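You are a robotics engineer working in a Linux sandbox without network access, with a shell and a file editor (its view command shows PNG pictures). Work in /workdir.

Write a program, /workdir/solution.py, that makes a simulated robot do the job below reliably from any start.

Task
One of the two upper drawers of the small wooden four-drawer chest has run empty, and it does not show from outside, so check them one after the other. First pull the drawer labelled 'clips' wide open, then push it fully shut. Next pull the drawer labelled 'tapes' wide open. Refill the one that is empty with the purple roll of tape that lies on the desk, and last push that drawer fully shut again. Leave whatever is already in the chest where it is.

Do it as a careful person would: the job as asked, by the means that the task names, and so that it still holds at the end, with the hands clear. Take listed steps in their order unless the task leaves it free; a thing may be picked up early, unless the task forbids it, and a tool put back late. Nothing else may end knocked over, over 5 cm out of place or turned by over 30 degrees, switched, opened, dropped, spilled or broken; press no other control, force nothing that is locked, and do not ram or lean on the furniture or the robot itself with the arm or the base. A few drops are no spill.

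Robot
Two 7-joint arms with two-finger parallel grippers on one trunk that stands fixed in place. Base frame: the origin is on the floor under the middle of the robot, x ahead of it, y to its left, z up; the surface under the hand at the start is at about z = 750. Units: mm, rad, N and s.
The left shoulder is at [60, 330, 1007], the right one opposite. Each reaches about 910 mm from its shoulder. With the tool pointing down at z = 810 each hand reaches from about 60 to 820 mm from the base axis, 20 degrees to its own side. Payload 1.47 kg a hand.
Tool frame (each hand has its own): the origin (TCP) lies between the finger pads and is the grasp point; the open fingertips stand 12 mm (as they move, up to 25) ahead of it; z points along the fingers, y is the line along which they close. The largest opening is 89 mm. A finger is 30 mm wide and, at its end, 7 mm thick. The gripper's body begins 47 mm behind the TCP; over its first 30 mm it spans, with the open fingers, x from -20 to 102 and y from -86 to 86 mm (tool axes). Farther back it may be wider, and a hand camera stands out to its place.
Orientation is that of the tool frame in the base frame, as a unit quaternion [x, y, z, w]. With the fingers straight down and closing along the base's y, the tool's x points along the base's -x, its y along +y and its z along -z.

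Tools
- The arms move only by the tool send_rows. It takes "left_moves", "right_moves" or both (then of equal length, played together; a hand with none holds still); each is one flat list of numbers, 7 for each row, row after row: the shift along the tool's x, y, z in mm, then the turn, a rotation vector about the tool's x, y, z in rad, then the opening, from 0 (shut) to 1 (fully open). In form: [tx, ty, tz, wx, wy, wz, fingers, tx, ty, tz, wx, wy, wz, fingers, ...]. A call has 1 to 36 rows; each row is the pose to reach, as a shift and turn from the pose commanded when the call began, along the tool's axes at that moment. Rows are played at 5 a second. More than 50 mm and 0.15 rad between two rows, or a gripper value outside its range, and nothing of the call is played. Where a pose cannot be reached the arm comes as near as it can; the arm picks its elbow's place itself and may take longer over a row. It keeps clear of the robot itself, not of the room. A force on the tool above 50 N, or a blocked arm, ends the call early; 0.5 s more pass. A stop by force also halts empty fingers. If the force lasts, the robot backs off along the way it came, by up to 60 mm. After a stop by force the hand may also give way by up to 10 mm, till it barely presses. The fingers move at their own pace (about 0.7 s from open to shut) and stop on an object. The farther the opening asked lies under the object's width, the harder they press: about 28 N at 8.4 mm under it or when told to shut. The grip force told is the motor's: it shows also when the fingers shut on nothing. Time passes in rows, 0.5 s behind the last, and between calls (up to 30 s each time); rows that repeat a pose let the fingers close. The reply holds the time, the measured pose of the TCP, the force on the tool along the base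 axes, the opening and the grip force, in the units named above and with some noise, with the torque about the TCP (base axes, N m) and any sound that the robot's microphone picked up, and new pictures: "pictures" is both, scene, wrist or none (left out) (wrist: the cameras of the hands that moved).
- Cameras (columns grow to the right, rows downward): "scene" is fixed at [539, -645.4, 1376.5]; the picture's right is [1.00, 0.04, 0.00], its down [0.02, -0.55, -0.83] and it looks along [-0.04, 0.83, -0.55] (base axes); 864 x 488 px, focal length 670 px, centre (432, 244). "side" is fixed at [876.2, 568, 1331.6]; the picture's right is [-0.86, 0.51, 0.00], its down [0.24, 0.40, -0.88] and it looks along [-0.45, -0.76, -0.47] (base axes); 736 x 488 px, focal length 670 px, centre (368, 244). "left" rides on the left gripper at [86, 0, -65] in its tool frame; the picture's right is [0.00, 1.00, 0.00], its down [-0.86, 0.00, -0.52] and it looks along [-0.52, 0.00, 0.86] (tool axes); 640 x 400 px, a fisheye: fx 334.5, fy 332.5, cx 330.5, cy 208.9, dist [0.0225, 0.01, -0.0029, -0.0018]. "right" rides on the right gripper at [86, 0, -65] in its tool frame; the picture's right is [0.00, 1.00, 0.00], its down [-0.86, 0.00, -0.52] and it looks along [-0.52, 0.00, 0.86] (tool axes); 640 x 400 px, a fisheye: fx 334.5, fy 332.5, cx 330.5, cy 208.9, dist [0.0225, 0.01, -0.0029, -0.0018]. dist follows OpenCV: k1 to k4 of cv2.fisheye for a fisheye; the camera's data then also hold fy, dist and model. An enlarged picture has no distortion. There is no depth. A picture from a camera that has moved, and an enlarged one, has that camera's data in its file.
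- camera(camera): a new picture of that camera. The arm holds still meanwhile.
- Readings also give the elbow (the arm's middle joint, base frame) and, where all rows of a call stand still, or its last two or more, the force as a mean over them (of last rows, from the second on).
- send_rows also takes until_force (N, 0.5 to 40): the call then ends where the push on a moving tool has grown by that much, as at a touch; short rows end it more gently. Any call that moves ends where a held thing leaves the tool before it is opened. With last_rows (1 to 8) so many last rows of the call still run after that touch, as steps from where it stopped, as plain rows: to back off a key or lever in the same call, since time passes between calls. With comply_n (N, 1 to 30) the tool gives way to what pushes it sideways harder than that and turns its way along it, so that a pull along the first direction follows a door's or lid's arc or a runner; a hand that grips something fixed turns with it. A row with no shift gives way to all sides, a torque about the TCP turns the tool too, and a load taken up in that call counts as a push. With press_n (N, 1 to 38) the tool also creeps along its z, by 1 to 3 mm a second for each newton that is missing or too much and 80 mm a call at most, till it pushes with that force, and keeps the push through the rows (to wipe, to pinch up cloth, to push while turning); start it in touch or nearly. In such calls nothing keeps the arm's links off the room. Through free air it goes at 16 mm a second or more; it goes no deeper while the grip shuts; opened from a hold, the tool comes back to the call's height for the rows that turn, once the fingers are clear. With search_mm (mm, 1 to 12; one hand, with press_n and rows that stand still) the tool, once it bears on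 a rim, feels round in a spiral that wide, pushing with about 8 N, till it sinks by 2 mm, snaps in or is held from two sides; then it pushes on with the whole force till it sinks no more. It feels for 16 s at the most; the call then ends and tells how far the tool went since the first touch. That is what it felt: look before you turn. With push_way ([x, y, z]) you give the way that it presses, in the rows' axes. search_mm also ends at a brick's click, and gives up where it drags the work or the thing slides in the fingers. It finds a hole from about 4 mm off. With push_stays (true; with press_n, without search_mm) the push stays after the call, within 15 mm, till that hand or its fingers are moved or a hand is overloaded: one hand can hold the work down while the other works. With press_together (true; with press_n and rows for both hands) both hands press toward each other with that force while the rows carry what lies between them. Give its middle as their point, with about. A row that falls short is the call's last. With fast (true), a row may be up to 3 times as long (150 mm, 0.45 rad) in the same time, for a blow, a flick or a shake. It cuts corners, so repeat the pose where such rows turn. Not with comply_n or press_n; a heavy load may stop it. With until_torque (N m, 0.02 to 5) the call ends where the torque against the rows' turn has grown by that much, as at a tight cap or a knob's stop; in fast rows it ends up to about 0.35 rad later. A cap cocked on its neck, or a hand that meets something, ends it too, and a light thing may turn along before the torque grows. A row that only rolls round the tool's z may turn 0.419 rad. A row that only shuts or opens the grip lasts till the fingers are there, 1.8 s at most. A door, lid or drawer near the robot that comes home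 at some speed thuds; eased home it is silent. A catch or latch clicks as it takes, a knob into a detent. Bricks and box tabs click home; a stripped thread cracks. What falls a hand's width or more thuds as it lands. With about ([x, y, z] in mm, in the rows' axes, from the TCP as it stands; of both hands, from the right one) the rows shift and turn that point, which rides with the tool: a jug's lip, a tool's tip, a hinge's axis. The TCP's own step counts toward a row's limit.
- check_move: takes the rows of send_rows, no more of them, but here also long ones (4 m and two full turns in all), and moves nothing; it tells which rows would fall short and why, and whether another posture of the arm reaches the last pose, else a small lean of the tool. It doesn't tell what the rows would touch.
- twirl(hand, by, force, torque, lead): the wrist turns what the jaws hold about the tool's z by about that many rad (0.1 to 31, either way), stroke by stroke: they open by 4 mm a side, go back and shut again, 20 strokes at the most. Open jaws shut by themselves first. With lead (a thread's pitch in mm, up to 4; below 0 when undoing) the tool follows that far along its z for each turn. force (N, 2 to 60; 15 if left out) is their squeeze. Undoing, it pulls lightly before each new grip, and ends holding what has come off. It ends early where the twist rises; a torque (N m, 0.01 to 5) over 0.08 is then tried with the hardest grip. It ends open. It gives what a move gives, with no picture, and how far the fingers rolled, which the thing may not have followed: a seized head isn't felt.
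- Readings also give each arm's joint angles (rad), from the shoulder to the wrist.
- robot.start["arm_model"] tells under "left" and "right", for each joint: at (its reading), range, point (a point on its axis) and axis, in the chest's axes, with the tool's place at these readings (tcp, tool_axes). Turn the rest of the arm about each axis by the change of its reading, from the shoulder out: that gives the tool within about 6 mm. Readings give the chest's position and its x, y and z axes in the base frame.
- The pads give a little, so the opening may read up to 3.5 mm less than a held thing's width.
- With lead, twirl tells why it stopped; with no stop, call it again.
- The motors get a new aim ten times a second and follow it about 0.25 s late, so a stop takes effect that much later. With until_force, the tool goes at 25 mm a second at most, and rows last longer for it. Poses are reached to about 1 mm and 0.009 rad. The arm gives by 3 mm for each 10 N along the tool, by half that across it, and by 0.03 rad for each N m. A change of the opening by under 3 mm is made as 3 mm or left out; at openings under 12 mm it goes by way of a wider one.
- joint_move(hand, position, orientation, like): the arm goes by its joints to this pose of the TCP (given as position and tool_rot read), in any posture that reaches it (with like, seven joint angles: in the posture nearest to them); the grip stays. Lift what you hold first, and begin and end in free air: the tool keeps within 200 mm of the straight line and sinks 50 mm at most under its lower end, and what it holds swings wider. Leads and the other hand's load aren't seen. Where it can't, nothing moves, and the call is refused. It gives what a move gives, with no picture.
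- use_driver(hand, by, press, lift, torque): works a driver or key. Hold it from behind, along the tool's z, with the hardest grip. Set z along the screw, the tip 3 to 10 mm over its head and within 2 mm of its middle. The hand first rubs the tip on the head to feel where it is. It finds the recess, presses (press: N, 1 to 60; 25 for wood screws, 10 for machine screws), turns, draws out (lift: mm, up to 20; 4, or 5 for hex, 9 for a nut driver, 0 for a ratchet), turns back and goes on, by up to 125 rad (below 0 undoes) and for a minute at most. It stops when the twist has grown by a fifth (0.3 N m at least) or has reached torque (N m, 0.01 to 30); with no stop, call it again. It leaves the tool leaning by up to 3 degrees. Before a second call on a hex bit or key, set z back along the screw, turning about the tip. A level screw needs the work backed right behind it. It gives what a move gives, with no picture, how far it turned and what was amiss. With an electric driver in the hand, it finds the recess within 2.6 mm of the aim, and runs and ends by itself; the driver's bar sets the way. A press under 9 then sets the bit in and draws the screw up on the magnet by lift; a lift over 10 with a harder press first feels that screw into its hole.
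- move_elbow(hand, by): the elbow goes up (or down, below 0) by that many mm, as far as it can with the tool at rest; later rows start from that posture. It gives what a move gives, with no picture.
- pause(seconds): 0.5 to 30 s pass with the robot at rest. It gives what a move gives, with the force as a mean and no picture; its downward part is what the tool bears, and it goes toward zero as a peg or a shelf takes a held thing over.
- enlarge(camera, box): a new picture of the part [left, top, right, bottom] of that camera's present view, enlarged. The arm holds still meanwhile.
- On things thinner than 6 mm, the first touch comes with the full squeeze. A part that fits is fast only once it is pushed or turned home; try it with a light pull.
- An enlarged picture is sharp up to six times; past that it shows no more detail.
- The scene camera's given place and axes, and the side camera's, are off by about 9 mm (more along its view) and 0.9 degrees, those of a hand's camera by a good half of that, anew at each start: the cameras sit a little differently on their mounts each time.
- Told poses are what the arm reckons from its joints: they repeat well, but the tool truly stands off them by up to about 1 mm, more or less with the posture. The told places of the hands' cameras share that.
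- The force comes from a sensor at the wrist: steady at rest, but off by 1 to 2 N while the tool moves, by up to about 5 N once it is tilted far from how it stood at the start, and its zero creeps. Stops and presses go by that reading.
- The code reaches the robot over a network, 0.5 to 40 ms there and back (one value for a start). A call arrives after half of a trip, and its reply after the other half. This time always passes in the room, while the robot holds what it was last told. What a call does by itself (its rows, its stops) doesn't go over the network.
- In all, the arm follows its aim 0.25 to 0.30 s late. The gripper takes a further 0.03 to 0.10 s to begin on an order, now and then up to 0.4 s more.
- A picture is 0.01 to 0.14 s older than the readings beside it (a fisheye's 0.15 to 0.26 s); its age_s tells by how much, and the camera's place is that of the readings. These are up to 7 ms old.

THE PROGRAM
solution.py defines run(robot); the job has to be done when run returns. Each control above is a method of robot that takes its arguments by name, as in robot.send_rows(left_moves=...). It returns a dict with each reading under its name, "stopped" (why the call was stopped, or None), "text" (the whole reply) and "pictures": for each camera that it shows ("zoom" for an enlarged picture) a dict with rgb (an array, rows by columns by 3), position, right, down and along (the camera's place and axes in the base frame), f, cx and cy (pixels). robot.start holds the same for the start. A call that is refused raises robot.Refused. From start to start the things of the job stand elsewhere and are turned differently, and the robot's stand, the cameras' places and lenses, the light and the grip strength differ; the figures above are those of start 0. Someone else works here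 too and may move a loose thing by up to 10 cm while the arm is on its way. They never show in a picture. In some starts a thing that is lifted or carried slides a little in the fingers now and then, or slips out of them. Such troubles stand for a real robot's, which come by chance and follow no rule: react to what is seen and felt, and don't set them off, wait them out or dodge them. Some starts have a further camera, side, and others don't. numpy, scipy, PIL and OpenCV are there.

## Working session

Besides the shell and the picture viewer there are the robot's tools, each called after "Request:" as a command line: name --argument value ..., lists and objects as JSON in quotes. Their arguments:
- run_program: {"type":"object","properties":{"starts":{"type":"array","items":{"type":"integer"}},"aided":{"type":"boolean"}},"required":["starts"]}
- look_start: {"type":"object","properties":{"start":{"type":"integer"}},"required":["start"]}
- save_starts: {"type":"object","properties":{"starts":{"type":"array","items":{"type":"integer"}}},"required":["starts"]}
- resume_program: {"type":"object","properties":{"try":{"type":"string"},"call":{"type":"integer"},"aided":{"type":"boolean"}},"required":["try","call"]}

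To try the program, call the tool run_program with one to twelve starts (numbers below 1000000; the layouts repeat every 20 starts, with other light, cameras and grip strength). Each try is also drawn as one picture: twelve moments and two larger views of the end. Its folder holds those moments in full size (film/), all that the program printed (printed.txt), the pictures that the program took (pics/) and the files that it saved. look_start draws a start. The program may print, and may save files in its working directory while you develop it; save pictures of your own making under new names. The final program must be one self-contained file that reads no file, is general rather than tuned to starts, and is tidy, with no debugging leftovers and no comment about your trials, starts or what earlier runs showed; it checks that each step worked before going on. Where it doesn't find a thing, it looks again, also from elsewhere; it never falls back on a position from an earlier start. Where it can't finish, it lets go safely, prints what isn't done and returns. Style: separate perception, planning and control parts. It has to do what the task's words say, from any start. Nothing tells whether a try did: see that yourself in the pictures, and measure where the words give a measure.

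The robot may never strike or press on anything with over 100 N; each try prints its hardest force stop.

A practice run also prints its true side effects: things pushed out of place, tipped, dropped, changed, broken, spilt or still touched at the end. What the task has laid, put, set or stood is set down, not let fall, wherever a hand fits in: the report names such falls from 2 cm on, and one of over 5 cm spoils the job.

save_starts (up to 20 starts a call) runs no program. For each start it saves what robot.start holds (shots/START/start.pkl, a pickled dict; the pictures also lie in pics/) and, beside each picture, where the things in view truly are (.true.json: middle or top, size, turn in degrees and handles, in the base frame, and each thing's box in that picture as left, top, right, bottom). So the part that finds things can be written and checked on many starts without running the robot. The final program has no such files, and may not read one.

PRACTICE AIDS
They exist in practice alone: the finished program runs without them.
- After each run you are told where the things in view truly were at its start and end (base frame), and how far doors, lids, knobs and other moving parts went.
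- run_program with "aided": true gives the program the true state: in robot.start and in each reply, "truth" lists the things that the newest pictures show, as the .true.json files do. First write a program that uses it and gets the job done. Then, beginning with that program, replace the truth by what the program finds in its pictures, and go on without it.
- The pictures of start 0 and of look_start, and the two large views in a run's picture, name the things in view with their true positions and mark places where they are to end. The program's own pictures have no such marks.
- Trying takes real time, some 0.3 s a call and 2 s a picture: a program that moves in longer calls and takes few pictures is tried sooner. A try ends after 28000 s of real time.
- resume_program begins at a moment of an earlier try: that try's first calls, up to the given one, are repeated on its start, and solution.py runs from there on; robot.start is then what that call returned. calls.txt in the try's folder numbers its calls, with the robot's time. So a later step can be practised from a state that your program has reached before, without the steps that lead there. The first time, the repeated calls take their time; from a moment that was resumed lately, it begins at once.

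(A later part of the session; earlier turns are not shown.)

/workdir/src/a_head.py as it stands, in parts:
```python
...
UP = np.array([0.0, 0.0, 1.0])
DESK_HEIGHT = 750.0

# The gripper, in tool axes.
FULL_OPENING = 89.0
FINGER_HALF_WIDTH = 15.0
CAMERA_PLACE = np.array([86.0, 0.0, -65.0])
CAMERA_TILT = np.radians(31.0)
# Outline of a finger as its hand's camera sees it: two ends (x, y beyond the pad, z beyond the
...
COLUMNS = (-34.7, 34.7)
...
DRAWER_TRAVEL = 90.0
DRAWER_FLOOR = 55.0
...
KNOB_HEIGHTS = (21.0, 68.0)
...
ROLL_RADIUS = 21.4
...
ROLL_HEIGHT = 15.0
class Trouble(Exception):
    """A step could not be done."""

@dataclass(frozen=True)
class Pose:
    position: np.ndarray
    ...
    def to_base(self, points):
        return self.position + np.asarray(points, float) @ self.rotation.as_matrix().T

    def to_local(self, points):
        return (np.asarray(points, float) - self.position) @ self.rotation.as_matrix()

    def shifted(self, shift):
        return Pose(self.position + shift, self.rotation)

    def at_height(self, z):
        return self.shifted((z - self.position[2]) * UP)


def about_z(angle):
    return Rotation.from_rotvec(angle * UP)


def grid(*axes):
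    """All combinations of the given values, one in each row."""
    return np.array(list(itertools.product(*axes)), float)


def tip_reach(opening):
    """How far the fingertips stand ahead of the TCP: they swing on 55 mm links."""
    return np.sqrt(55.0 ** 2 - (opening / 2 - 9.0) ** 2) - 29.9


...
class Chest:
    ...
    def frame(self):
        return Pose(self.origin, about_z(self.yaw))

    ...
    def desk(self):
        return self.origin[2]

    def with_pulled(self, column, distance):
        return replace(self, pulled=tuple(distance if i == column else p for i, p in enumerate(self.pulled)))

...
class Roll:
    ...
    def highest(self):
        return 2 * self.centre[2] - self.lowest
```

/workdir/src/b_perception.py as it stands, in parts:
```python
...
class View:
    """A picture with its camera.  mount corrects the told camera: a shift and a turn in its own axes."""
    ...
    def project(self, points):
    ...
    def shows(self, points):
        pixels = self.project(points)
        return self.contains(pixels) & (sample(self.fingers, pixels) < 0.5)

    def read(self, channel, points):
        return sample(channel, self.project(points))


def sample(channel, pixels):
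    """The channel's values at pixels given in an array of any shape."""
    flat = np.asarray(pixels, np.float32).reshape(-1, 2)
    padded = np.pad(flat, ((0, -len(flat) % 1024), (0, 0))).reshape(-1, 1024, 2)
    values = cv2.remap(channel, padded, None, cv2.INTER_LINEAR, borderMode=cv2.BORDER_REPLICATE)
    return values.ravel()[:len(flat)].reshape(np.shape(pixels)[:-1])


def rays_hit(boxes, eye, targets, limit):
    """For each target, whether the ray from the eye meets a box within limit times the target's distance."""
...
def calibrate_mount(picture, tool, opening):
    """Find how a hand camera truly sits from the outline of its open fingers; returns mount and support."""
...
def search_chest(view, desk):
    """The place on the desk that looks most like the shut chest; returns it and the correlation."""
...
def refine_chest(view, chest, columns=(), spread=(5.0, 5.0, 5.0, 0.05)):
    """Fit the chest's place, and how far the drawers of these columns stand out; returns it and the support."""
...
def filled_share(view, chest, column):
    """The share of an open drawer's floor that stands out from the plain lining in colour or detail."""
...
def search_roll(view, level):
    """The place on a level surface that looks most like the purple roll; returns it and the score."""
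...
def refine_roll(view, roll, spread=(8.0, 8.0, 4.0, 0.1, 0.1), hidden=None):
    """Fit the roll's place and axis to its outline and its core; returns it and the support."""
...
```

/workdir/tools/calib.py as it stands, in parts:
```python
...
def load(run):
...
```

```bash
cd /workdir; python3 - <<'E'
import pickle,numpy as np,json,glob
d=pickle.load(open('shots/0/start.pkl','rb'))
print([k for k in d])
m=d['arm_model']; print(type(m), m.keys())
for s in ('left','right'):
    print(s, m[s] if not isinstance(m[s],dict) else {k:v for k,v in m[s].items()})
for s in range(20):
    d=pickle.load(open(f'shots/{s}/start.pkl','rb'))
    print(s,d['chest position'],d['left_position'],d['right_position'],d['right_joint angles'],d['left_joint angles'][6], d['right_tool_rot'])
T={}
for s in range(20):
  for f in glob.glob(f'shots/{s}/pics/*.true.json'):
    for t in json.load(open(f))['things']:
        T.setdefault(t['name'],t)
for k,t in T.items(): print(k,{a:b for a,b in t.items() if a in('size','centre','top')})
E
```

```text
['stopped', 'text', 'time', 'left_position', 'left_tool_rot', 'left_ft_force', 'left_torque', 'left_gripper_width', 'left_grasp_force', 'left_joint angles', 'left_elbow', 'right_position', 'right_tool_rot', 'right_ft_force', 'right_torque', 'right_gripper_width', 'right_grasp_force', 'right_joint angles', 'right_elbow', 'chest position', 'chest axes', 'pictures', 'arm_model']
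<class 'dict'> dict_keys(['left', 'right'])
left {'at': [0.65764, -0.21834, -0.00559, 1.77919, -0.00105, 1.58127, -2.48901], 'range': [[-3.05433, 3.05433], [-2.02458, 2.05949], [-3.05433, 3.05433], [-0.05236, 3.15905], [-3.05433, 3.05433], [-1.65806, 3.10669], [-3.05433, 3.05433]], 'point': [[60.0, 330.0, 0.0], [60.0, 330.0, 0.0], [9.8, 368.8, 286.0], [50.5, 337.7, 297.4], [322.1, 130.4, 378.4], [322.1, 130.4, 378.4], [382.5, 84.3, 281.3]], 'axis': [[0.0, 0.0, -1.0], [0.6112, 0.7915, 0.0], [0.1715, -0.1324, -0.9762], [0.6069, 0.7948, -0.0012], [-0.7947, 0.6069, -0.0101], [0.6069, 0.7948, -0.0001], [0.0004, -0.0002, 1.0]], 'slides': [False, False, False, False, False, False, False], 'tcp': [382.4, 84.3, 131.5], 'tool_axes': [[-1.0, -0.0005, 0.0004], [-0.0005, 1.0, 0.0002], [-0.0004, 0.0002, -1.0]]}
right {'at': [1.14162, -0.50021, -0.44227, 1.99264, -0.207, 1.60623, -2.40157], 'range': [[-3.05433, 3.05433], [-2.02458, 2.05949], [-3.05433, 3.05433], [-0.05236, 3.15905], [-3.05433, 3.05433], [-1.65806, 3.10669], [-3.05433, 3.05433]], 'point': [[60.0, -330.0, 0.0], [60.0, -330.0, 0.0], [1.5, -457.8, 257.1], [39.3, -429.3, 279.9], [300.7, -212.0, 368.0], [300.7, -212.0, 368.0], [356.9, -160.7, 271.1]], 'axis': [[0.0, 0.0, 1.0], [-0.9093, 0.4162, 0.0], [-0.1996, -0.4361, 0.8775], [-0.6655, 0.7176, 0.2052], [0.7379, 0.674, 0.0361], [-0.6744, 0.7383, -0.0002], [0.0007, 0.0004, -1.0]], 'slides': [False, False, False, False, False, False, False], 'tcp': [357.0, -160.7, 121.3], 'tool_axes': [[-1.0, -0.0001, -0.0007], [-0.0001, 1.0, 0.0004], [0.0007, 0.0004, -1.0]]}
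0 [0.0, -0.1, 1007.2] [382.5, 84.3, 1138.6] [357.0, -160.5, 1128.4] [1.141, -0.501, -0.442, 1.993, -0.208, 1.606, -2.402] -2.489 [0.0, 1.0, 0.0, 0.0]
1 [0.1, -0.1, 1007.1] [375.0, 112.4, 1121.2] [342.1, -191.0, 1125.9] [1.122, -0.607, -0.436, 2.063, -0.244, 1.639, -2.402] -2.466 [0.0, 1.0, 0.0, 0.0]
2 [-0.1, -0.1, 1007.0] [374.2, 114.9, 1162.8] [351.7, -171.2, 1139.7] [1.126, -0.522, -0.429, 1.974, -0.209, 1.648, -2.41] -2.524 [0.0, 1.0, 0.0, 0.0]
3 [0.0, 0.1, 1007.0] [372.9, 117.9, 1160.3] [402.4, -228.8, 1098.1] [1.361, -0.632, -0.749, 2.039, -0.414, 1.593, -2.433] -2.478 [0.0, 1.0, 0.0, 0.0]
4 [0.1, 0.0, 1007.0] [361.3, 151.4, 1099.6] [356.3, -161.6, 1152.1] [1.117, -0.473, -0.419, 1.909, -0.188, 1.669, -2.421] -2.456 [0.0, 1.0, 0.0, 0.0]
5 [0.0, 0.1, 1006.9] [373.1, 117.6, 1142.3] [364.8, -142.0, 1148.3] [1.072, -0.403, -0.384, 1.88, -0.147, 1.639, -2.435] -2.485 [0.0, 1.0, 0.0, 0.0]
6 [-0.0, 0.0, 1007.1] [359.4, 155.8, 1120.5] [352.4, -170.5, 1132.1] [1.201, -0.545, -0.48, 1.998, -0.243, 1.635, -2.375] -2.417 [0.0, 1.0, 0.0, 0.0]
7 [-0.1, 0.1, 1006.8] [367.8, 135.5, 1117.5] [354.8, -165.2, 1108.1] [1.072, -0.517, -0.405, 2.072, -0.197, 1.553, -2.421] -2.466 [0.001, 1.0, -0.001, 0.0]
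8 [-0.1, -0.1, 1007.2] [372.5, 122.0, 1103.8] [349.7, -176.1, 1142.9] [1.141, -0.539, -0.438, 1.974, -0.222, 1.662, -2.405] -2.524 [0.0, 1.0, 0.001, 0.001]
9 [0.1, 0.1, 1007.1] [369.6, 130.3, 1080.5] [418.0, -197.6, 1055.1] [1.447, -0.562, -0.845, 2.101, -0.414, 1.449, -2.403] -2.501 [-0.001, 1.0, 0.0, 0.0]
10 [0.1, -0.0, 1007.0] [426.7, 177.8, 1068.6] [415.5, -203.7, 1081.4] [1.4, -0.548, -0.794, 2.037, -0.382, 1.513, -2.433] -2.454 [0.001, 1.0, 0.0, 0.0]
11 [0.1, 0.1, 1007.0] [371.8, 122.6, 1121.9] [412.0, -211.1, 1086.5] [1.384, -0.571, -0.778, 2.037, -0.389, 1.536, -2.435] -2.512 [0.001, 1.0, -0.001, 0.0]
12 [0.0, 0.2, 1006.9] [379.7, 96.4, 1146.6] [337.6, -618.5, 1095.1] [-0.756, -0.26, -0.042, 1.944, -0.01, 1.457, 2.347] -2.463 [0.0, 1.0, 0.0, 0.0]
13 [0.1, 0.0, 1007.1] [387.7, 58.9, 1060.0] [387.3, -252.9, 1080.4] [1.307, -0.735, -0.724, 2.143, -0.461, 1.592, -2.426] -2.464 [0.0, 1.0, 0.0, 0.0]
14 [-0.1, 0.0, 1006.9] [372.6, 119.4, 1102.7] [338.3, -197.1, 1115.5] [1.112, -0.639, -0.436, 2.112, -0.255, 1.621, -2.4] -2.463 [0.001, 1.0, 0.0, 0.0]
15 [0.2, 0.1, 1007.0] [377.7, 103.4, 1089.8] [371.9, -276.6, 1125.3] [1.332, -0.801, -0.679, 2.035, -0.476, 1.759, -2.416] -2.508 [0.001, 1.0, 0.0, 0.0]
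16 [0.2, -0.0, 1007.1] [495.8, 88.7, 1106.4] [371.2, -276.1, 1131.6] [1.34, -0.796, -0.675, 2.014, -0.473, 1.777, -2.416] -2.616 [0.0, 1.0, 0.0, 0.0]
17 [0.1, -0.1, 1007.0] [369.1, 129.7, 1133.0] [349.1, -175.9, 1128.0] [1.121, -0.55, -0.431, 2.026, -0.22, 1.623, -2.409] -2.471 [-0.001, 1.0, 0.0, -0.001]
18 [-0.0, 0.0, 1007.2] [369.9, 129.1, 1107.8] [347.9, -179.3, 1158.8] [1.134, -0.527, -0.429, 1.918, -0.213, 1.71, -2.414] -2.464 [0.001, 1.0, -0.001, -0.001]
19 [0.2, 0.2, 1007.1] [384.4, 75.1, 1094.0] [415.7, -203.7, 1075.0] [1.398, -0.552, -0.798, 2.056, -0.387, 1.497, -2.429] -2.45 [0.001, 1.0, -0.001, 0.0]
'clips' drawer {'centre': [751.0, -139.0, 817.0]}
'tapes' drawer {'centre': [751.0, -70.0, 817.0]}
plum washi tape {'centre': [445.0, 101.0, 758.0], 'size': [43.0, 43.0, 15.0]}
eraser {'centre': [550.0, -250.0, 756.0], 'size': [60.0, 22.0, 12.0]}
misspelt label {'centre': [645.0, -240.0, 750.0], 'size': [44.0, 12.0, 0.0]}
label printer's power key {'centre': [716.0, -234.0, 788.0]}
print key {'centre': [716.0, -282.0, 788.0]}
small drawer chest {'centre': [711.0, -105.0, 799.0], 'size': [144.0, 120.0, 99.0]}
'spare' drawer {'centre': [701.0, -140.0, 770.0]}
'erasers' drawer {'centre': [701.0, -71.0, 770.0]}
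label printer {'centre': [760.0, -310.0, 768.0], 'size': [100.0, 125.0, 36.0]}
bookmark ribbon {'centre': [669.0, 361.0, 751.0]}
```

```bash
cd /workdir; cat > src/c_planning.py <<'E'
# ----------------------------------------------------------------------------------------------
# Planning
# ----------------------------------------------------------------------------------------------

CLEAR_HEIGHT = 135.0  # of the TCP over the desk: the hand and the roll in it then pass over the chest
CARRY_LIFT = 35.0
HOME_HEIGHT = 340.0
UPRIGHT_REACH = 705.0  # from the shoulder, measured level, with the fingers straight down
KNOB_PITCH = np.radians(25.0)
KNOB_GRIP_BACK, KNOB_TOUCH_BACK = 27.0, 39.0  # from a drawer's front to the TCP
KNOB_OPENING, ROLL_OPENING, RELEASE_OPENING = 31.0, 66.0, 47.0
DRAWER_MIDDLE = 46.0  # from an open drawer's front to where the fingers have most room in it


def tool_rotation(heading, pitch=0.0):
    """Fingers down, then swung forward by pitch; the hand's camera trails and looks along the heading."""
    return about_z(heading) * Rotation.from_rotvec([0.0, np.pi - pitch, 0.0])


def heading_of(pose):
    left = pose.rotation.apply([0, 1, 0])
    return np.arctan2(-left[0], left[1])


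def viewpoint(target, distance, elevation, heading):
    """The tool pose from which the hand's camera looks at the target."""
    rotation = tool_rotation(heading, np.pi / 2 - elevation - CAMERA_TILT)
    sight = about_z(heading).apply([np.cos(elevation), 0.0, -np.sin(elevation)])
    return Pose(target - distance * sight - rotation.apply(CAMERA_PLACE), rotation)


def front_viewpoint(chest, distance=190.0):
    return viewpoint(chest.frame.to_base([0, 0, 50]), distance, np.radians(36.0), chest.yaw)


def inside_viewpoint(chest, column):
    return viewpoint(chest.frame.to_base([5, COLUMNS[column], 90]), 200.0, np.radians(47.0), chest.yaw)


def home_pose(shoulder):
    side = np.sign(shoulder[1])
    return Pose(np.array([shoulder[0] + 300, shoulder[1], DESK_HEIGHT + HOME_HEIGHT]), tool_rotation(0.6 * side))


def survey_poses(shoulder):
    """Poses from which one hand's camera sees its share of the desk."""
    side = np.sign(shoulder[1])
    return [Pose(home_pose(shoulder).position + [ahead, -side * inward, 0], tool_rotation(side * turn, pitch))
            for ahead, inward, turn, pitch in ((80, 190, 0.0, 0.0), (220, 150, 0.0, 0.1), (160, 0, 0.6, 0.0))]


def knob_pose(chest, column, back):
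    """The tool at an upper drawer's knob, with its TCP so far back from the drawer's front."""
    place = [-chest.pulled[column] - back, COLUMNS[column], KNOB_HEIGHTS[1] + 7.0]
    return Pose(chest.frame.to_base(place), tool_rotation(chest.yaw, KNOB_PITCH))


def route(start, goal, level):
    """Way points that cross the desk no lower than the level."""
    path = [start.at_height(max(start.position[2], level)), goal.at_height(max(goal.position[2], level)), goal]
    return path


def hand_points(opening):
    """Points all over the fingers, their links, the gripper's body and its camera, in tool axes."""
    boxes = [*finger_boxes(opening), ([-20, -opening / 2 - 41, -90], [20, opening / 2 + 41, -35]),
             ([-38, -55, -135], [38, 55, -47]), ([65, -20, -100], [105, 20, -47]), ([-70, -30, -135], [-38, 30, -85])]
    return np.concatenate([grid(*[np.linspace(a, b, int((b - a) / 12) + 2) for a, b in zip(*box)]) for box in boxes])


def distance_to(chest, points):
    local, boxes = chest.frame.to_local(points)[:, None], chest.boxes()
    return np.linalg.norm(np.maximum(np.maximum(boxes[:, 0] - local, local - boxes[:, 1]), 0.0), axis=-1).min()


def grasp_pose(centre, heading, lean=0.0):
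    """The tool astride a lying roll, with the fingertips just over the desk."""
    rotation = tool_rotation(heading, lean)
    rise = FINGER_HALF_WIDTH * np.sin(lean) + 4.5 - ROLL_HEIGHT / 2
    return Pose(centre + rise * UP - rotation.apply([0, 0, tip_reach(2 * ROLL_RADIUS)]), rotation)


def backed_off(pose, distance):
    return Pose(pose.to_base([0, 0, -distance]), pose.rotation)


def grasp_fits(pose, chest):
    """Whether the hand gets to this grasp along its fingers, and out with the roll, without meeting the chest."""
    angles = np.linspace(0, 2 * np.pi, 12)
    roll = np.stack([ROLL_RADIUS * np.cos(angles), ROLL_RADIUS * np.sin(angles), 0 * angles + 21.0], axis=1)
    points = np.concatenate([hand_points(ROLL_OPENING), roll])
    return all(distance_to(chest, backed_off(pose, d).to_base(points)) > 6.0 for d in np.arange(0, 111, 22))


def plan_grasps(centre, chest, shoulder, desk_map=None, lean=0.0):
    """Grasps of a roll that keep clear of the chest; those with most room for the fingers come first."""
    side = np.sign(shoulder[1])
    outward = np.arctan2(*(centre - shoulder)[1::-1])
    feet = grid([-FINGER_HALF_WIDTH, 0, FINGER_HALF_WIDTH], np.array([-1, 1]) * (ROLL_OPENING / 2 + 4), [20])
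    ranked = []
    for heading in outward + side * np.radians(np.arange(15, 180, 15)):
        pose = grasp_pose(centre, heading, lean)
        if grasp_fits(pose, chest):
            room = 15.0 if desk_map is None else min(desk_map.room(pose.to_base(feet)).min(), 15.0)
            wanted = outward if lean else chest.yaw + side * np.pi / 3
            ranked.append((abs(heading - wanted) - room, pose))
    return [pose for _, pose in sorted(ranked, key=lambda entry: entry[0])]


def within_reach(shoulder, point, margin=0.0):
    return np.linalg.norm((point - shoulder)[:2]) < UPRIGHT_REACH - margin


def is_handy(centre, chest, shoulder, margin=0.0):
    """Whether that arm can take a roll from here with its fingers straight down, whichever drawer is open."""
    opened = replace(chest, pulled=(DRAWER_TRAVEL + margin,) * 2)
    return within_reach(shoulder, centre, margin) and bool(plan_grasps(centre, opened, shoulder))


def plan_parking(roll, chest, desk_map, carrier, worker):
    """Free places on the desk, nearest first, where the carrier can leave the roll handy for the worker."""
    spots = roll.centre + grid(*[np.arange(-300, 301, 15.0)] * 2, [0])
    spots = spots[desk_map.room(spots) > ROLL_OPENING / 2 + 16]
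    for spot in spots[np.argsort(np.linalg.norm(spots - roll.centre, axis=1))]:
        if within_reach(carrier, spot, 20.0) and is_handy(spot, chest, worker, 40.0):
            yield spot


def setting_pose(rotation, held, foot):
    """The tool pose that brings the lowest point of the held roll to the foot's height, over the foot."""
    turned = held.moved_by(Pose(np.zeros(3), rotation))
    return Pose(foot - np.r_[turned.centre[:2], turned.lowest], rotation)


def drawer_poses(chest, column, held, side):
    """Poses that set the held roll on an open drawer's floor, the fingers closing along the drawer."""
    foot = chest.frame.to_base([DRAWER_MIDDLE - chest.pulled[column], COLUMNS[column], DRAWER_FLOOR + 1.5])
    forward = chest.frame.rotation.apply([0, -1, 0])
    upright = tool_rotation(chest.yaw + side * np.pi / 2)
    return [setting_pose(Rotation.from_rotvec(lean * forward) * upright, held, foot) for lean in (0.0, 0.08, 0.16)]


def carry_route(start, goal, chest):
    """Low over the desk, so that a slip does no harm, and up only where the chest comes near."""
    level = chest.desk + CLEAR_HEIGHT
    hover = goal.at_height(level)
    points = np.concatenate([hand_points(2 * ROLL_RADIUS), grid([-22, 22], [-22, 22], [30])])
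    path = [start]
    for share in np.linspace(0.05, 1.0, 20):
        pose = between(start, hover, share).at_height(start.position[2])
        if distance_to(chest, pose.to_base(points)) < 20.0:
            return [path[-1], path[-1].at_height(level), hover]
        path.append(pose)
    return [path[-1]]


E
cat > src/d_control.py <<'E'
# ----------------------------------------------------------------------------------------------
# Control
# ----------------------------------------------------------------------------------------------

class Arm:
    """One arm with its gripper and its camera."""

    def __init__(self, robot, side):
        self.robot, self.side = robot, side
        self.readings = start = robot.start
        shoulder = start["arm_model"][side]["point"][0]
        self.shoulder = np.array(start["chest position"]) + np.array(shoulder) @ np.array(start["chest axes"])
        self.sign = np.sign(self.shoulder[1])
        self.pose = self.measured_pose  # as last commanded
        self.opening = self.width  # as last commanded
        self.mount, self.mount_support = np.zeros(6), 0.0

    @property
    def measured_pose(self):
        return Pose(np.array(self.readings[f"{self.side}_position"], float),
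                    Rotation.from_quat(self.readings[f"{self.side}_tool_rot"]))

    @property
    def width(self):
        return self.readings[f"{self.side}_gripper_width"]

    @property
    def holds_roll(self):
        return self.opening == 0.0 and abs(self.width - 2 * ROLL_RADIUS) < 5.0

    def _rows(self, poses):
        rows = [[*self.pose.to_local(pose.position), *(self.pose.rotation.inv() * pose.rotation).as_rotvec(),
                 self.opening / FULL_OPENING] for pose in poses]
        return {f"{self.side}_moves": np.ravel(rows).tolist()}

    def _arrived(self, reply, goal):
        self.readings = reply
        distance, angle = separation(self.measured_pose, goal)
        arrived = not reply["stopped"] and distance < 3.0 and angle < 0.03
        self.pose = goal if arrived else self.measured_pose
        return arrived

    def reaches(self, path):
        return "every row is in reach" in self.robot.check_move(**self._rows(path))["text"]

    def move(self, path, speed=200.0, opening=None, **options):
        """Follow the way points in straight lines; returns whether the last one was reached."""
        if opening is not None:
            self.opening = opening
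        poses = []
        for start, end in zip([self.pose, *path], path):
            distance, angle = separation(start, end)
            count = int(np.ceil(max(distance / (speed * ROW_TIME), angle / ROW_TURN) - 1e-6))
            poses += [between(start, end, (i + 1) / count) for i in range(count)]
        poses = poses or [self.pose]
        for first in range(0, len(poses), ROWS_PER_CALL):
            part = poses[first:first + ROWS_PER_CALL]
            if not self._arrived(self.robot.send_rows(**self._rows(part), **options), part[-1]):
                return False
        return True

    def grip(self, opening):
        self.move([self.pose], opening=opening)

    def swing_to(self, goal):
        """Go by the joints, high over the desk, into the usual posture with the elbow up."""
        self.move([self.pose.at_height(max(self.pose.position[2], goal.position[2]))])
        bearing = -self.sign * np.arctan2(*(goal.position - self.shoulder)[1::-1])
        wrist = (bearing + self.sign * heading_of(goal)) % (2 * np.pi) - np.pi
        reply = self.robot.joint_move(hand=self.side, position=goal.position.tolist(),
                                      orientation=goal.rotation.as_quat().tolist(),
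                                      like=[bearing + 0.3, -0.1, -0.3, 1.9, 0.0, 1.4, float(np.clip(wrist, -3, 3))])
        self._arrived(reply, goal)

    def travel(self, goal, level, opening=None):
        """Go through free air, no lower than the level on the way; returns whether the goal was reached."""
        if not self.reaches(route(self.pose, goal, level)):
            above = Pose(self.shoulder + 0.75 * (goal.position - self.shoulder), goal.rotation)
            try:
                self.swing_to(above.at_height(DESK_HEIGHT + HOME_HEIGHT))
            except self.robot.Refused:
                return False
            if not self.reaches(route(self.pose, goal, level)):
                return False
        return self.move(route(self.pose, goal, level), opening=opening)

    def go_home(self):
        home = home_pose(self.shoulder)
        if separation(self.pose, home)[0] > 5.0:
            self.travel(home, home.position[2] - 100.0)

    def look(self):
        """A picture from the hand's camera once the arm has come to rest."""
        self.readings = self.robot.pause(seconds=0.5)
        picture = self.robot.camera(camera=self.side)["pictures"][self.side]
        self.calibrate(picture)
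        return View(picture, self.mount)

    def look_closer(self, view, points):
        """An enlarged picture of the part of the present view that holds these points."""
        pixels = view.project(points)
        box = np.clip([pixels.min(axis=0), pixels.max(axis=0)], 0, view.rgb.shape[1::-1])
        reply = self.robot.enlarge(camera=self.side, box=[int(v) for v in box.ravel()])
        return View(reply["pictures"]["zoom"], self.mount)

    def calibrate(self, picture):
        """Keep the best measure so far of how the camera sits."""
        if self.width > FULL_OPENING - 2.0 and self.mount_support < 0.95:
            mount, support = calibrate_mount(picture, self.measured_pose, self.width)
            if support > max(self.mount_support, 0.5):
                self.mount, self.mount_support = mount, support


E
python3 - <<'E'
import re
p='/workdir/src/a_head.py'
s=open(p).read()
s=s.replace('''DESK_HEIGHT = 750.0
''','''DESK_HEIGHT = 750.0
ROW_TIME, ROW_TURN, ROWS_PER_CALL = 0.2, 0.13, 36
''')
s=s.replace('''def about_z(angle):''','''def separation(first, second):
    """The distance and the angle between two poses."""
    return np.linalg.norm(second.position - first.position), (first.rotation.inv() * second.rotation).magnitude()


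def between(first, second, share):
    turn = (first.rotation.inv() * second.rotation).as_rotvec()
    return Pose(first.position + share * (second.position - first.position),
                first.rotation * Rotation.from_rotvec(share * turn))


def about_z(angle):''')
s=s.replace('''@dataclass(frozen=True)
class Chest:''','''def finger_boxes(opening):
    """Low and high corners of the two fingers, in tool axes."""
    tip = tip_reach(opening)
    return np.array([[[-FINGER_HALF_WIDTH, y, tip - 60.0], [FINGER_HALF_WIDTH, y + FINGER_THICKNESS, tip]]
                     for y in (-opening / 2 - FINGER_THICKNESS, opening / 2)])


@dataclass(frozen=True)
class Chest:''')
s=s.replace('''FINGER_HALF_WIDTH = 15.0
''','''FINGER_HALF_WIDTH = 15.0
FINGER_THICKNESS = 12.0
''')
s=s.replace('''        return 2 * self.centre[2] - self.lowest
''','''        return 2 * self.centre[2] - self.lowest

    def moved_by(self, frame):
        """A roll given in the frame's axes, in the base's."""
        return Roll(frame.to_base(self.centre), frame.rotation.apply(self.axis))

    def seen_from(self, frame):
        return Roll(frame.to_local(self.centre), frame.rotation.inv().apply(self.axis))
''')
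open(p,'w').write(s)
E
```

```text
(no output)
```

```bash
cd /workdir; cat >> src/b_perception.py <<'E'
def see_roll_by_fingers(view, roll, tool, opening, spread=(8.0, 8.0, 4.0, 0.1, 0.1)):
    """refine_roll for a roll that stands between the fingers, which hide a part of it."""
    boxes = finger_boxes(opening) + np.array([[-1.0], [1.0]])
    eye = tool.to_local(view.position)
    return refine_roll(view, roll, spread, lambda points: rays_hit(boxes, eye, tool.to_local(points), np.inf))


class DeskMap:
    """How far each place round a roll is from whatever else is not bare desk top."""
    STEP, RADIUS = 3.0, 360.0

    def __init__(self, view, roll):
        self.corner = roll.centre[:2] - self.RADIUS
        offsets = np.arange(-self.RADIUS, self.RADIUS, self.STEP)
        plane = roll.centre + np.stack(np.broadcast_arrays(offsets, offsets[:, None], -ROLL_HEIGHT / 2), axis=-1)
        seen = view.shows(plane)
        warmth = cv2.GaussianBlur(view.read(view.warmth, plane), (0, 0), 0.7)
        light = view.read(np.log(view.light + 20), plane)
        near = seen & (np.hypot(offsets, offsets[:, None]) < 120)
        bare = seen & (np.abs(warmth - np.median(warmth[near])) < 0.2)
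        bare &= np.abs(light - median_filter(light, 9)) < 0.15
        reach = np.array([ROLL_RADIUS + 5, ROLL_RADIUS + 5, ROLL_HEIGHT / 2 + 2])
        bare |= rays_hit(np.array([[roll.centre - reach, roll.centre + reach]]), view.position, plane, np.inf)
        self.distances = self.STEP * cv2.distanceTransform(bare.astype(np.uint8), cv2.DIST_L2, 5)

    def room(self, points):
        return sample(self.distances, (points[..., :2] - self.corner) / self.STEP)


E
python3 - <<'E'
p='/workdir/src/c_planning.py'
s=open(p).read()
s=s.replace('''    path = [start.at_height(max(start.position[2], level)), goal.at_height(max(goal.position[2], level)), goal]
    return path
''','''    return [start.at_height(max(start.position[2], level)), goal.at_height(max(goal.position[2], level)), goal]


def glide(start, goal, count=18):
    """Way points along a straight line that begins and ends gently."""
    return [between(start, goal, share ** 2 * (3 - 2 * share)) for share in np.linspace(0, 1, count + 1)[1:]]
''')
s=s.replace('''def home_pose(shoulder):''','''def roll_viewpoints(centre, shoulder):
    """Poses that look at the roll: from nearly above it, then from nearer to the shoulder."""
    heading = np.arctan2(*(centre - shoulder)[1::-1]) + np.sign(shoulder[1]) * 0.3
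    return [viewpoint(centre, distance, np.radians(elevation), heading)
            for distance, elevation in ((228, 59), (260, 45), (330, 38))]


def home_pose(shoulder):''')
i=s.index('def carry_route')
s=s[:i]+'''def carry_route(start, goal, chest):
    """To above the goal: low over the desk, so that a slip does no harm, and up where the chest comes near."""
    level = chest.desk + CLEAR_HEIGHT
    points = np.concatenate([hand_points(2 * ROLL_RADIUS), grid([-22, 0, 22], [-22, 0, 22], [30])])
    low = [between(start, goal, share).at_height(start.position[2]) for share in np.linspace(0, 1, 30)]
    for pose, following in zip(low, low[1:]):
        if distance_to(chest, following.to_base(points)) < 15.0:
            return [pose, pose.at_height(level), goal.at_height(level)]
    return [low[-1]]


'''
open(p,'w').write(s)
E
cat > src/e_job.py <<'E'
# ----------------------------------------------------------------------------------------------
# The job
# ----------------------------------------------------------------------------------------------

LABELS = ("clips", "tapes")
ATTEMPTS = 3
ROLL_ATTEMPTS = 8


class Job:
    """The steps of the job.  The worker is the arm nearest to the chest."""

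    def __init__(self, robot):
        self.robot = robot
        self.arms = [Arm(robot, side) for side in ("left", "right")]
        self.worker = self.chest = None
        self.roll = None  # where it was last seen
        self.columns = {}  # by label
        self.empty = {}  # by label, for the drawers looked into
        self.target = None  # the column to refill
        self.first_views = []

    @property
    def level(self):
        return (DESK_HEIGHT if self.chest is None else self.chest.desk) + CLEAR_HEIGHT

    def nearest_arm(self, point):
        return min(self.arms, key=lambda arm: np.linalg.norm(point - arm.shoulder))

    def go(self, arm, goal, opening):
        """Take one hand to the goal, with the other out of its way."""
        for other in self.arms:
            if other is not arm:
                other.go_home()
        return arm.travel(goal, self.level, opening)

    # Looking

    def overviews(self):
        """New views of the desk: from the fixed cameras, then from several places of each hand."""
        for arm in self.arms:
            arm.go_home()
        for name in ("scene", "side"):
            if name in self.robot.start["pictures"]:
                yield View(self.robot.camera(camera=name)["pictures"][name])
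        for arm in self.arms[::-1]:
            for pose in survey_poses(arm.shoulder):
                if self.go(arm, pose, FULL_OPENING):
                    yield arm.look()

    def inspect_chest(self, column=None):
        """Measure the chest anew: from the front, or from over the open drawer of this column."""
        columns = (0, 1) if column is None else (column,)
        misses = 0
        for _ in range(ATTEMPTS + 2):
            pose = front_viewpoint(self.chest) if column is None else inside_viewpoint(self.chest, column)
            self.go(self.worker, pose.shifted(misses * self.chest.frame.rotation.apply([-30, 0, 25])), FULL_OPENING)
            view = self.worker.look()
            chest, support = refine_chest(view, self.chest, columns)
            if support < 0.7:
                found, score = search_chest(view, self.chest.desk)
                if score > 0.5:
                    chest, support = refine_chest(view, found, (0, 1))
            if support < 0.7:
                misses += 1
                continue
            shift, self.chest = np.linalg.norm(chest.origin - self.chest.origin), chest
            if shift < 12.0:
                return view
            misses = 0
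        raise Trouble("the chest can't be made out")

    def find_chest(self):
        pictures = self.robot.start["pictures"]
        for arm in self.arms:
            arm.calibrate(pictures[arm.side])
        mounts = {arm.side: arm.mount for arm in self.arms}
        self.first_views = [View(picture, mounts.get(name, np.zeros(6))) for name, picture in pictures.items()]
        first = sorted((search_chest(view, DESK_HEIGHT) for view in self.first_views if view.fisheye),
                       key=lambda found: -found[1])
        for chest, score in itertools.chain(first, (search_chest(view, DESK_HEIGHT) for view in self.overviews())):
            if score < 0.6:
                continue
            self.chest, self.worker = chest, self.nearest_arm(chest.origin)
            try:
                return self.read_labels(self.inspect_chest())
            except Trouble:
                continue
        raise Trouble("no chest with these labels was found")

    def read_labels(self, view):
        for _ in range(ATTEMPTS):
            fronts = self.chest.frame.to_base(grid([0], [-80, 80], [-10, CHEST_SIZE[2] + 10]))
            zoom = self.worker.look_closer(view, fronts)
            self.columns = read_labels(zoom, self.chest, LABELS)
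            if self.columns:
                return
            self.go(self.worker, self.worker.pose.shifted(self.chest.frame.rotation.apply([-25, 10, 0])), FULL_OPENING)
            view = self.worker.look()
        raise Trouble("the labels can't be read")

    def roll_guesses(self):
        if self.roll is not None:
            yield self.roll
        for view in self.overviews():
            roll, score = search_roll(view, self.chest.desk)
            if score > 0.22:
                yield roll

    def locate_roll(self):
        """Look at the roll from close by; returns the arm that did so and a map of the desk round the roll."""
        for guess in self.roll_guesses():
            for _ in range(ATTEMPTS):
                reached = within_reach(self.worker.shoulder, guess.centre)
                arm = self.worker if reached else self.nearest_arm(guess.centre)
                if not any(self.go(arm, pose, FULL_OPENING) for pose in roll_viewpoints(guess.centre, arm.shoulder)):
                    break
                view = arm.look()
                found, score = search_roll(view, self.chest.desk)
                if score < 0.22:
                    break
                roll, support = refine_roll(view, found)
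                if support > 0.6 and np.linalg.norm(roll.centre - guess.centre) < 45.0:
                    self.roll = Roll(np.r_[roll.centre[:2], found.centre[2]], UP)
                    return arm, DeskMap(view, self.roll)
                guess = found
        raise Trouble("the purple roll was not found")

    def see_held(self, arm, held):
        """How the roll sits in the fingers now, in tool axes; returns it and the view."""
        view = arm.look()
        tool = arm.measured_pose
        seen, support = see_roll_by_fingers(view, held.moved_by(tool), tool, arm.width, (6.0, 6.0, 6.0, 0.3, 0.3))
        return (seen.seen_from(tool) if support > 0.5 else held), view

    def roll_lies_in(self, column):
        view = self.inspect_chest(column)
        found, score = search_roll(view, self.chest.desk + DRAWER_FLOOR)
        if score < 0.15:
            return False
        roll, support = refine_roll(view, found)
        x, y, _ = self.chest.frame.to_local(roll.centre)
        inside = x > -self.chest.pulled[column] and abs(y - COLUMNS[column]) < DRAWER_INNER_HALF_WIDTH
        return support > 0.4 and inside and abs(roll.lowest - self.chest.desk - DRAWER_FLOOR) < 10.0 \
            and roll.highest < self.chest.desk + UPPER_ROW[1] - 3.0

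    # Drawers

    def leave_knob(self):
        arm = self.worker
        arm.move([arm.pose.shifted(self.chest.frame.rotation.apply([-18, 0, 6]))], speed=80.0)

    def pull_open(self, column):
        """Pull an upper drawer out to its stop; returns the view into it."""
        arm = self.worker
        for _ in range(ATTEMPTS):
            if not self.go(arm, knob_pose(self.chest, column, KNOB_GRIP_BACK + 25.0), KNOB_OPENING):
                raise Trouble("the knob is out of reach")
            if arm.move([knob_pose(self.chest, column, KNOB_GRIP_BACK)], until_force=5.0):
                arm.grip(0.0)
                if abs(arm.width - KNOB_DIAMETER) < 3.0:
                    opened = self.chest.with_pulled(column, DRAWER_TRAVEL)
                    arm.move(glide(arm.pose, knob_pose(opened, column, KNOB_GRIP_BACK + 1.0)))
                arm.grip(KNOB_OPENING)
            self.leave_knob()
            view = self.inspect_chest(column)
            if self.chest.pulled[column] > DRAWER_TRAVEL - 4.0:
                return view
        raise Trouble("the drawer doesn't come wide open")

    def push_shut(self, column):
        """Push an upper drawer home by its knob, with the fingers shut."""
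        arm = self.worker
        for attempt in range(ATTEMPTS):
            if not self.go(arm, knob_pose(self.chest, column, KNOB_TOUCH_BACK + 12.0), 0.0):
                raise Trouble("the knob is out of reach")
            shut = self.chest.with_pulled(column, 0.0)
            if arm.move(glide(arm.pose, knob_pose(shut, column, KNOB_TOUCH_BACK + 4.0))):
                arm.move([knob_pose(shut, column, KNOB_TOUCH_BACK - 2.5 - 2.0 * attempt)], speed=4.0)
            self.leave_knob()
            self.inspect_chest()
            if self.chest.pulled[column] < 1.0:
                return
        raise Trouble("the drawer doesn't shut")

    def check_drawer(self, label):
        column = self.columns[label]
        view = self.pull_open(column)
        self.empty[label] = filled_share(view, self.chest, column) < 0.06

    # The roll

    def pick_roll(self, arm, grasp):
        """Take the roll and lift it a little; returns how it sits in the fingers, or None."""
        above = backed_off(grasp, CLEAR_HEIGHT - 25.0)
        if not (self.go(arm, above, ROLL_OPENING) and arm.move([backed_off(grasp, 30.0)])):
            return None
        seen, support = see_roll_by_fingers(arm.look(), self.roll, arm.measured_pose, arm.width)
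        shift = (seen.centre - self.roll.centre) * [1, 1, 0]
        if support > 0.5 and np.linalg.norm(shift) < 5.0:
            self.roll, grasp = Roll(self.roll.centre + shift, UP), grasp.shifted(shift)
            if arm.move([grasp], until_force=5.0):
                arm.grip(0.0)
                if arm.holds_roll and arm.move([grasp.shifted(CARRY_LIFT * UP)], speed=80.0) and arm.holds_roll:
                    return self.roll.seen_from(grasp)
        arm.grip(ROLL_OPENING)
        arm.move([above])
        return None

    def let_go(self, arm):
        arm.grip(RELEASE_OPENING)
        arm.move([arm.pose.at_height(max(self.level, arm.pose.position[2]))], speed=80.0)

    def set_on_desk(self, arm, held, rotation, spot):
        foot = np.r_[spot[:2], self.chest.desk + 1.0]
        if arm.move(carry_route(arm.pose, setting_pose(rotation, held, foot), self.chest), speed=120.0):
            held, _ = self.see_held(arm, held)
            if arm.holds_roll:
                arm.move([setting_pose(rotation, held, foot)], until_force=3.0)
        self.roll = Roll(np.r_[held.moved_by(arm.pose).centre[:2], self.roll.centre[2]], UP)
        self.let_go(arm)

    def move_roll_aside(self, arm, desk_map):
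        """Lay the roll where the worker can take it with a drawer open; returns whether a way was found."""
        spots = plan_parking(self.roll, self.chest, desk_map, arm.shoulder, self.worker.shoulder)
        for spot, lean in itertools.product(itertools.islice(spots, 2), (0.0, 0.35)):
            for grasp in plan_grasps(self.roll.centre, self.chest, arm.shoulder, desk_map, lean):
                parked = grasp.shifted(spot - self.roll.centre)
                if grasp_fits(parked, self.chest) and arm.reaches([*route(arm.pose, grasp, self.level), parked]):
                    held = self.pick_roll(arm, grasp)
                    if held:
                        self.set_on_desk(arm, held, grasp.rotation, spot)
                    return True
        return False

    def clear_the_way(self):
        """Move the roll aside where an open drawer would keep the hand from it."""
        roll, score = max((search_roll(view, self.chest.desk) for view in self.first_views), key=lambda f: f[1])
        if score < 0.22:
            return
        self.roll = roll
        for _ in range(ATTEMPTS):
            if is_handy(self.roll.centre, self.chest, self.worker.shoulder, 10.0):
                return
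            arm, desk_map = self.locate_roll()
            if not is_handy(self.roll.centre, self.chest, self.worker.shoulder, 10.0):
                self.move_roll_aside(arm, desk_map)
        self.inspect_chest()

    def set_in_drawer(self, held, choice):
        """Carry the held roll over the open drawer, lower it to the floor and let it go."""
        arm = self.worker
        goal = drawer_poses(self.chest, self.target, held, arm.sign)[choice]
        arm.move(carry_route(arm.pose, goal, self.chest), speed=120.0)
        for _ in range(ATTEMPTS):
            if not arm.holds_roll:
                break
            held, view = self.see_held(arm, held)
            goal = drawer_poses(self.chest, self.target, held, arm.sign)[choice]
            arm.move([goal.at_height(self.level), goal], until_force=3.0)
            if arm.pose.position[2] < goal.position[2] + 6.0:
                break
            arm.move([arm.pose.at_height(self.level)], speed=60.0)
        else:
            return self.set_on_desk(arm, held, arm.pose.rotation, self.roll.centre)
        self.let_go(arm)

    def bring_roll(self, desk_map):
        """Bring the roll straight to the open drawer; returns whether a way was found."""
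        arm = self.worker
        for grasp in plan_grasps(self.roll.centre, self.chest, arm.shoulder, desk_map):
            fetching = route(arm.pose, grasp, self.level)
            for choice, goal in enumerate(drawer_poses(self.chest, self.target, self.roll.seen_from(grasp), arm.sign)):
                if arm.reaches(fetching + route(grasp, goal, self.level)):
                    held = self.pick_roll(arm, grasp)
                    if held:
                        self.set_in_drawer(held, choice)
                        self.tried = True
                    return True
        return False

    def refill(self):
        first, second = LABELS
        if not any(self.empty.values()):
            raise Trouble("neither drawer looks empty")
        self.target = self.columns[second if self.empty[second] else first]
        if not self.empty[second]:
            self.push_shut(self.columns[second])
            self.pull_open(self.target)
        for _ in range(ROLL_ATTEMPTS):
            arm, desk_map = self.locate_roll()
            self.tried = False
            if arm is self.worker and self.bring_roll(desk_map):
                if self.tried and self.roll_lies_in(self.target):
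                    return
            elif not self.move_roll_aside(arm, desk_map):
                self.push_shut(self.target)
                self.move_roll_aside(*self.locate_roll())
                self.inspect_chest()
                self.pull_open(self.target)
        raise Trouble("the roll doesn't get into the drawer")

    def withdraw(self):
        for arm in self.arms:
            arm.go_home()


def run(robot):
    job = Job(robot)
    steps = [
        ("find the chest", job.find_chest),
        ("clear the way of the drawers", job.clear_the_way),
        ("pull 'clips' open", lambda: job.check_drawer("clips")),
        ("push 'clips' shut", lambda: job.push_shut(job.columns["clips"])),
        ("pull 'tapes' open", lambda: job.check_drawer("tapes")),
        ("put the roll into the empty drawer", job.refill),
        ("push that drawer shut", lambda: job.push_shut(job.target)),
    ]
    for number, (_, step) in enumerate(steps):
        try:
            step()
        except (Trouble, robot.Refused) as trouble:
            print(f"Stopped: {trouble}. Not done: {'; '.join(name for name, _ in steps[number:])}.")
            break
    else:
        print("Done.")
    job.withdraw()
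E
cat > src/z_dev.py <<'E'


# ---- development wrapper ----
import pickle as _pickle, traceback as _tb, sys as _sys
np.set_printoptions(suppress=True, precision=1, linewidth=200)
_LOG, _LINES = [], []
_real_run = run
def _say(*a): _LINES.append(" ".join(str(x) for x in a))
def _fmt(x):
    if isinstance(x, Chest): return f"Chest{x.origin} yaw{np.degrees(x.yaw):.1f} {np.array(x.pulled)}"
    if isinstance(x, Roll): return f"Roll{x.centre} tilt{np.degrees(x.tilt):.0f}"
    if isinstance(x, tuple): return " ".join(map(_fmt, x))
    if isinstance(x, float): return f"{x:.2f}"
    if isinstance(x, (View, DeskMap, Arm, Pose)): return type(x).__name__
    return str(x)
def _wrap(owner, name):
    f = owner[name] if isinstance(owner, dict) else getattr(owner, name)
    def g(*a, **k):
        if not isinstance(owner, dict): _say(">", name)
        out = f(*a, **k)
        if out is not None: _say("  =", name, _fmt(out))
        _LOG.append(("fn", name, [x for x in a if isinstance(x, (int, float))], _fmt(out)))
        return out
    if isinstance(owner, dict): owner[name] = g
    else: setattr(owner, name, g)
for _n in "calibrate_mount search_chest refine_chest read_labels filled_share search_roll refine_roll".split(): _wrap(globals(), _n)
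for _n in [n for n, v in vars(Job).items() if callable(v) and n not in ("__init__", "go", "nearest_arm", "overviews", "roll_guesses", "leave_knob")]: _wrap(Job, _n)
class _Proxy:
    def __init__(s, robot): s._r = robot; s.start = robot.start; s.Refused = robot.Refused; s.n = 0; _LOG.append(("start", {}, dict(robot.start)))
    def __getattr__(s, name):
        def f(**k):
            s.n += 1
            r = getattr(s._r, name)(**k)
            _LOG.append((name, k, dict(r)))
            if name in ("send_rows", "joint_move"):
                h = k.get("hand") or ("left" if "left_moves" in k else "right")
                _say(f"    #{s.n} t{r['time']:.1f} {name[:4]} {h[0]}", np.array(r[h + "_position"]), "w", r[h + "_gripper_width"], "F", np.array(r[h + "_ft_force"]),
                     np.array(r[h + "_joint angles"]), r["stopped"] or "", *[l for l in r["text"].split("\n") if "hear" in l])
            elif name == "check_move" and "every row is" not in r["text"]: _say(f"    #{s.n} check", r["text"][:200].replace("\n", " "))
            elif name in ("camera", "enlarge"):
                _say(f"    #{s.n} {name}", k.get("camera"), [(t["name"][:6], t.get("now", t.get("tilt")), t["centre"]) for t in r.get("truth", []) if t["name"][:6] in ("'tapes", "'clips", "small ", "plum w") and "centre" in t])
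            return r
        return f
def run(robot):
    try: _real_run(_Proxy(robot))
    except Exception: _say(_tb.format_exc()); print(_tb.format_exc()[-900:])
    finally:
        open("trace.txt", "w").write("\n".join(_LINES))
        _pickle.dump(_LOG, open("log.pkl", "wb"))
E
cat > mk.sh <<'E'
#!/bin/bash
cd /workdir
if [ "$1" = final ]; then cat src/[a-e]_*.py > solution.py; else cat src/[a-e]_*.py src/z_dev.py > solution.py; fi
python3 -c "import ast;ast.parse(open('solution.py').read())" && python3 -m pyflakes solution.py 2>/dev/null; wc -l solution.py
E
chmod +x mk.sh; ./mk.sh
```

```text
1208 solution.py
```

Request:
run_program --starts '[0]' --aided true

```text
start 0: the program ran to its end; ended at 0 s after 0 calls; force stops 0; side effects: none; picture: runs/007_start0/film.png
truly, at the start (base frame, mm): 'clips' drawer middle [751.0, -139.0, 817.0], slid to 0.0 (shut 0.0, open 90.0); 'tapes' drawer middle [751.0, -70.0, 817.0], slid to 0.0 (shut 0.0, open 90.0); plum washi tape middle [445.0, 101.0, 758.0], turned 88.0 degrees; 'tapes' drawer top [759.0, -70.0, 805.0], turned -90.0 degrees; eraser middle [550.0, -250.0, 756.0], turned -90.0 degrees
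truly, at the end (base frame, mm): 'clips' drawer middle [751.0, -139.0, 817.0], slid to 0.0 (shut 0.0, open 90.0); 'tapes' drawer middle [751.0, -70.0, 817.0], slid to 0.0 (shut 0.0, open 90.0); plum washi tape middle [445.0, 101.0, 758.0], turned 88.0 degrees; 'tapes' drawer top [759.0, -70.0, 805.0], turned -90.0 degrees; eraser middle [550.0, -250.0, 756.0], turned -90.0 degrees
truly, parts that move: 'clips' drawer slides from 0 (shut) to 90 (open) mm: 0 at the start, 0 to 0 on the way, 0 at the end; 'tapes' drawer slides from 0 (shut) to 90 (open) mm: 0 at the start, 0 to 0 on the way, 0 at the end
Traceback (most recent call last):
  File "solution.py", line 1204, in run
    try: _real_run(_Proxy(robot))
         ~~~~~~~~~^^^^^^^^^^^^^^^
  File "solution.py", line 1153, in run
    step()
    ~~~~^^
  File "solution.py", line 1179, in g
    out = f(*a, **k)
  File "solution.py", line 911, in find_chest
    first = sorted((search_chest(view, DESK_HEIGHT) for view in self.first_views if view.fisheye),
  File "solution.py", line 911, in <genexpr>
    first = sorted((search_chest(view, DESK_HEIGHT) for view in self.first_views if view.fisheye),
                                                                                    ^^^^^^^^^^^^
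ValueError: The truth value of an array with more than one element is ambiguous. Use a.any() or a.all()
```

```bash
cd /workdir; sed -i 's/for view in self.first_views if view.fisheye),/for view in self.first_views if view.fisheye is not None),/' src/e_job.py; ./mk.sh
```

```text
1208 solution.py
```

Request:
run_program --starts '[0]' --aided true

```text
start 0: the program ran to its end; ended at 98 s after 72 calls; force stops 0; side effects: none; picture: runs/008_start0/film.png
truly, at the start (base frame, mm): 'clips' drawer middle [751.0, -139.0, 817.0], slid to 0.0 (shut 0.0, open 90.0); 'tapes' drawer middle [751.0, -70.0, 817.0], slid to 0.0 (shut 0.0, open 90.0); plum washi tape middle [445.0, 101.0, 758.0], turned 88.0 degrees; 'tapes' drawer top [759.0, -70.0, 805.0], turned -90.0 degrees; eraser middle [550.0, -250.0, 756.0], turned -90.0 degrees
truly, at the end (base frame, mm): 'clips' drawer middle [757.0, -139.0, 817.0], slid to 0.0 (shut 0.0, open 90.0); 'tapes' drawer middle [757.0, -70.0, 817.0], slid to -0.0 (shut 0.0, open 90.0); plum washi tape middle [754.0, -71.0, 813.0], turned 55.0 degrees; 'tapes' drawer top [765.0, -70.0, 805.0], turned -91.0 degrees; eraser middle [550.0, -250.0, 756.0], turned -90.0 degrees
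truly, parts that move: 'clips' drawer slides from 0 (shut) to 90 (open) mm: 0 at the start, 0 to 90 on the way, 0 at the end; 'tapes' drawer slides from 0 (shut) to 90 (open) mm: 0 at the start, 0 to 90 on the way, -0 at the end; 'erasers' drawer slides from 0 (shut) to 90 (open) mm: 0 at the start, 0 to 0 on the way, 0 at the end; 'spare' drawer slides from 0 (shut) to 90 (open) mm: 0 at the start, 0 to 0.1 on the way, 0.1 at the end; label printer's power key slides from 0 (shut) to 2 (open) mm: -0 at the start, -0 to -0 on the way, -0 at the end; print key slides from 0 (shut) to 2 (open) mm: -0 at the start, -0 to -0 on the way, -0 at the end; cassette flap turns from 0 (shut) to 110 (open) degrees: -0 at the start, -0 to -0 on the way, -0 at the end; binder clip lever turns from 0 (shut) to 67 (open) degrees: -0 at the start, -0 to -0 on the way, -0 at the end
Done.
```

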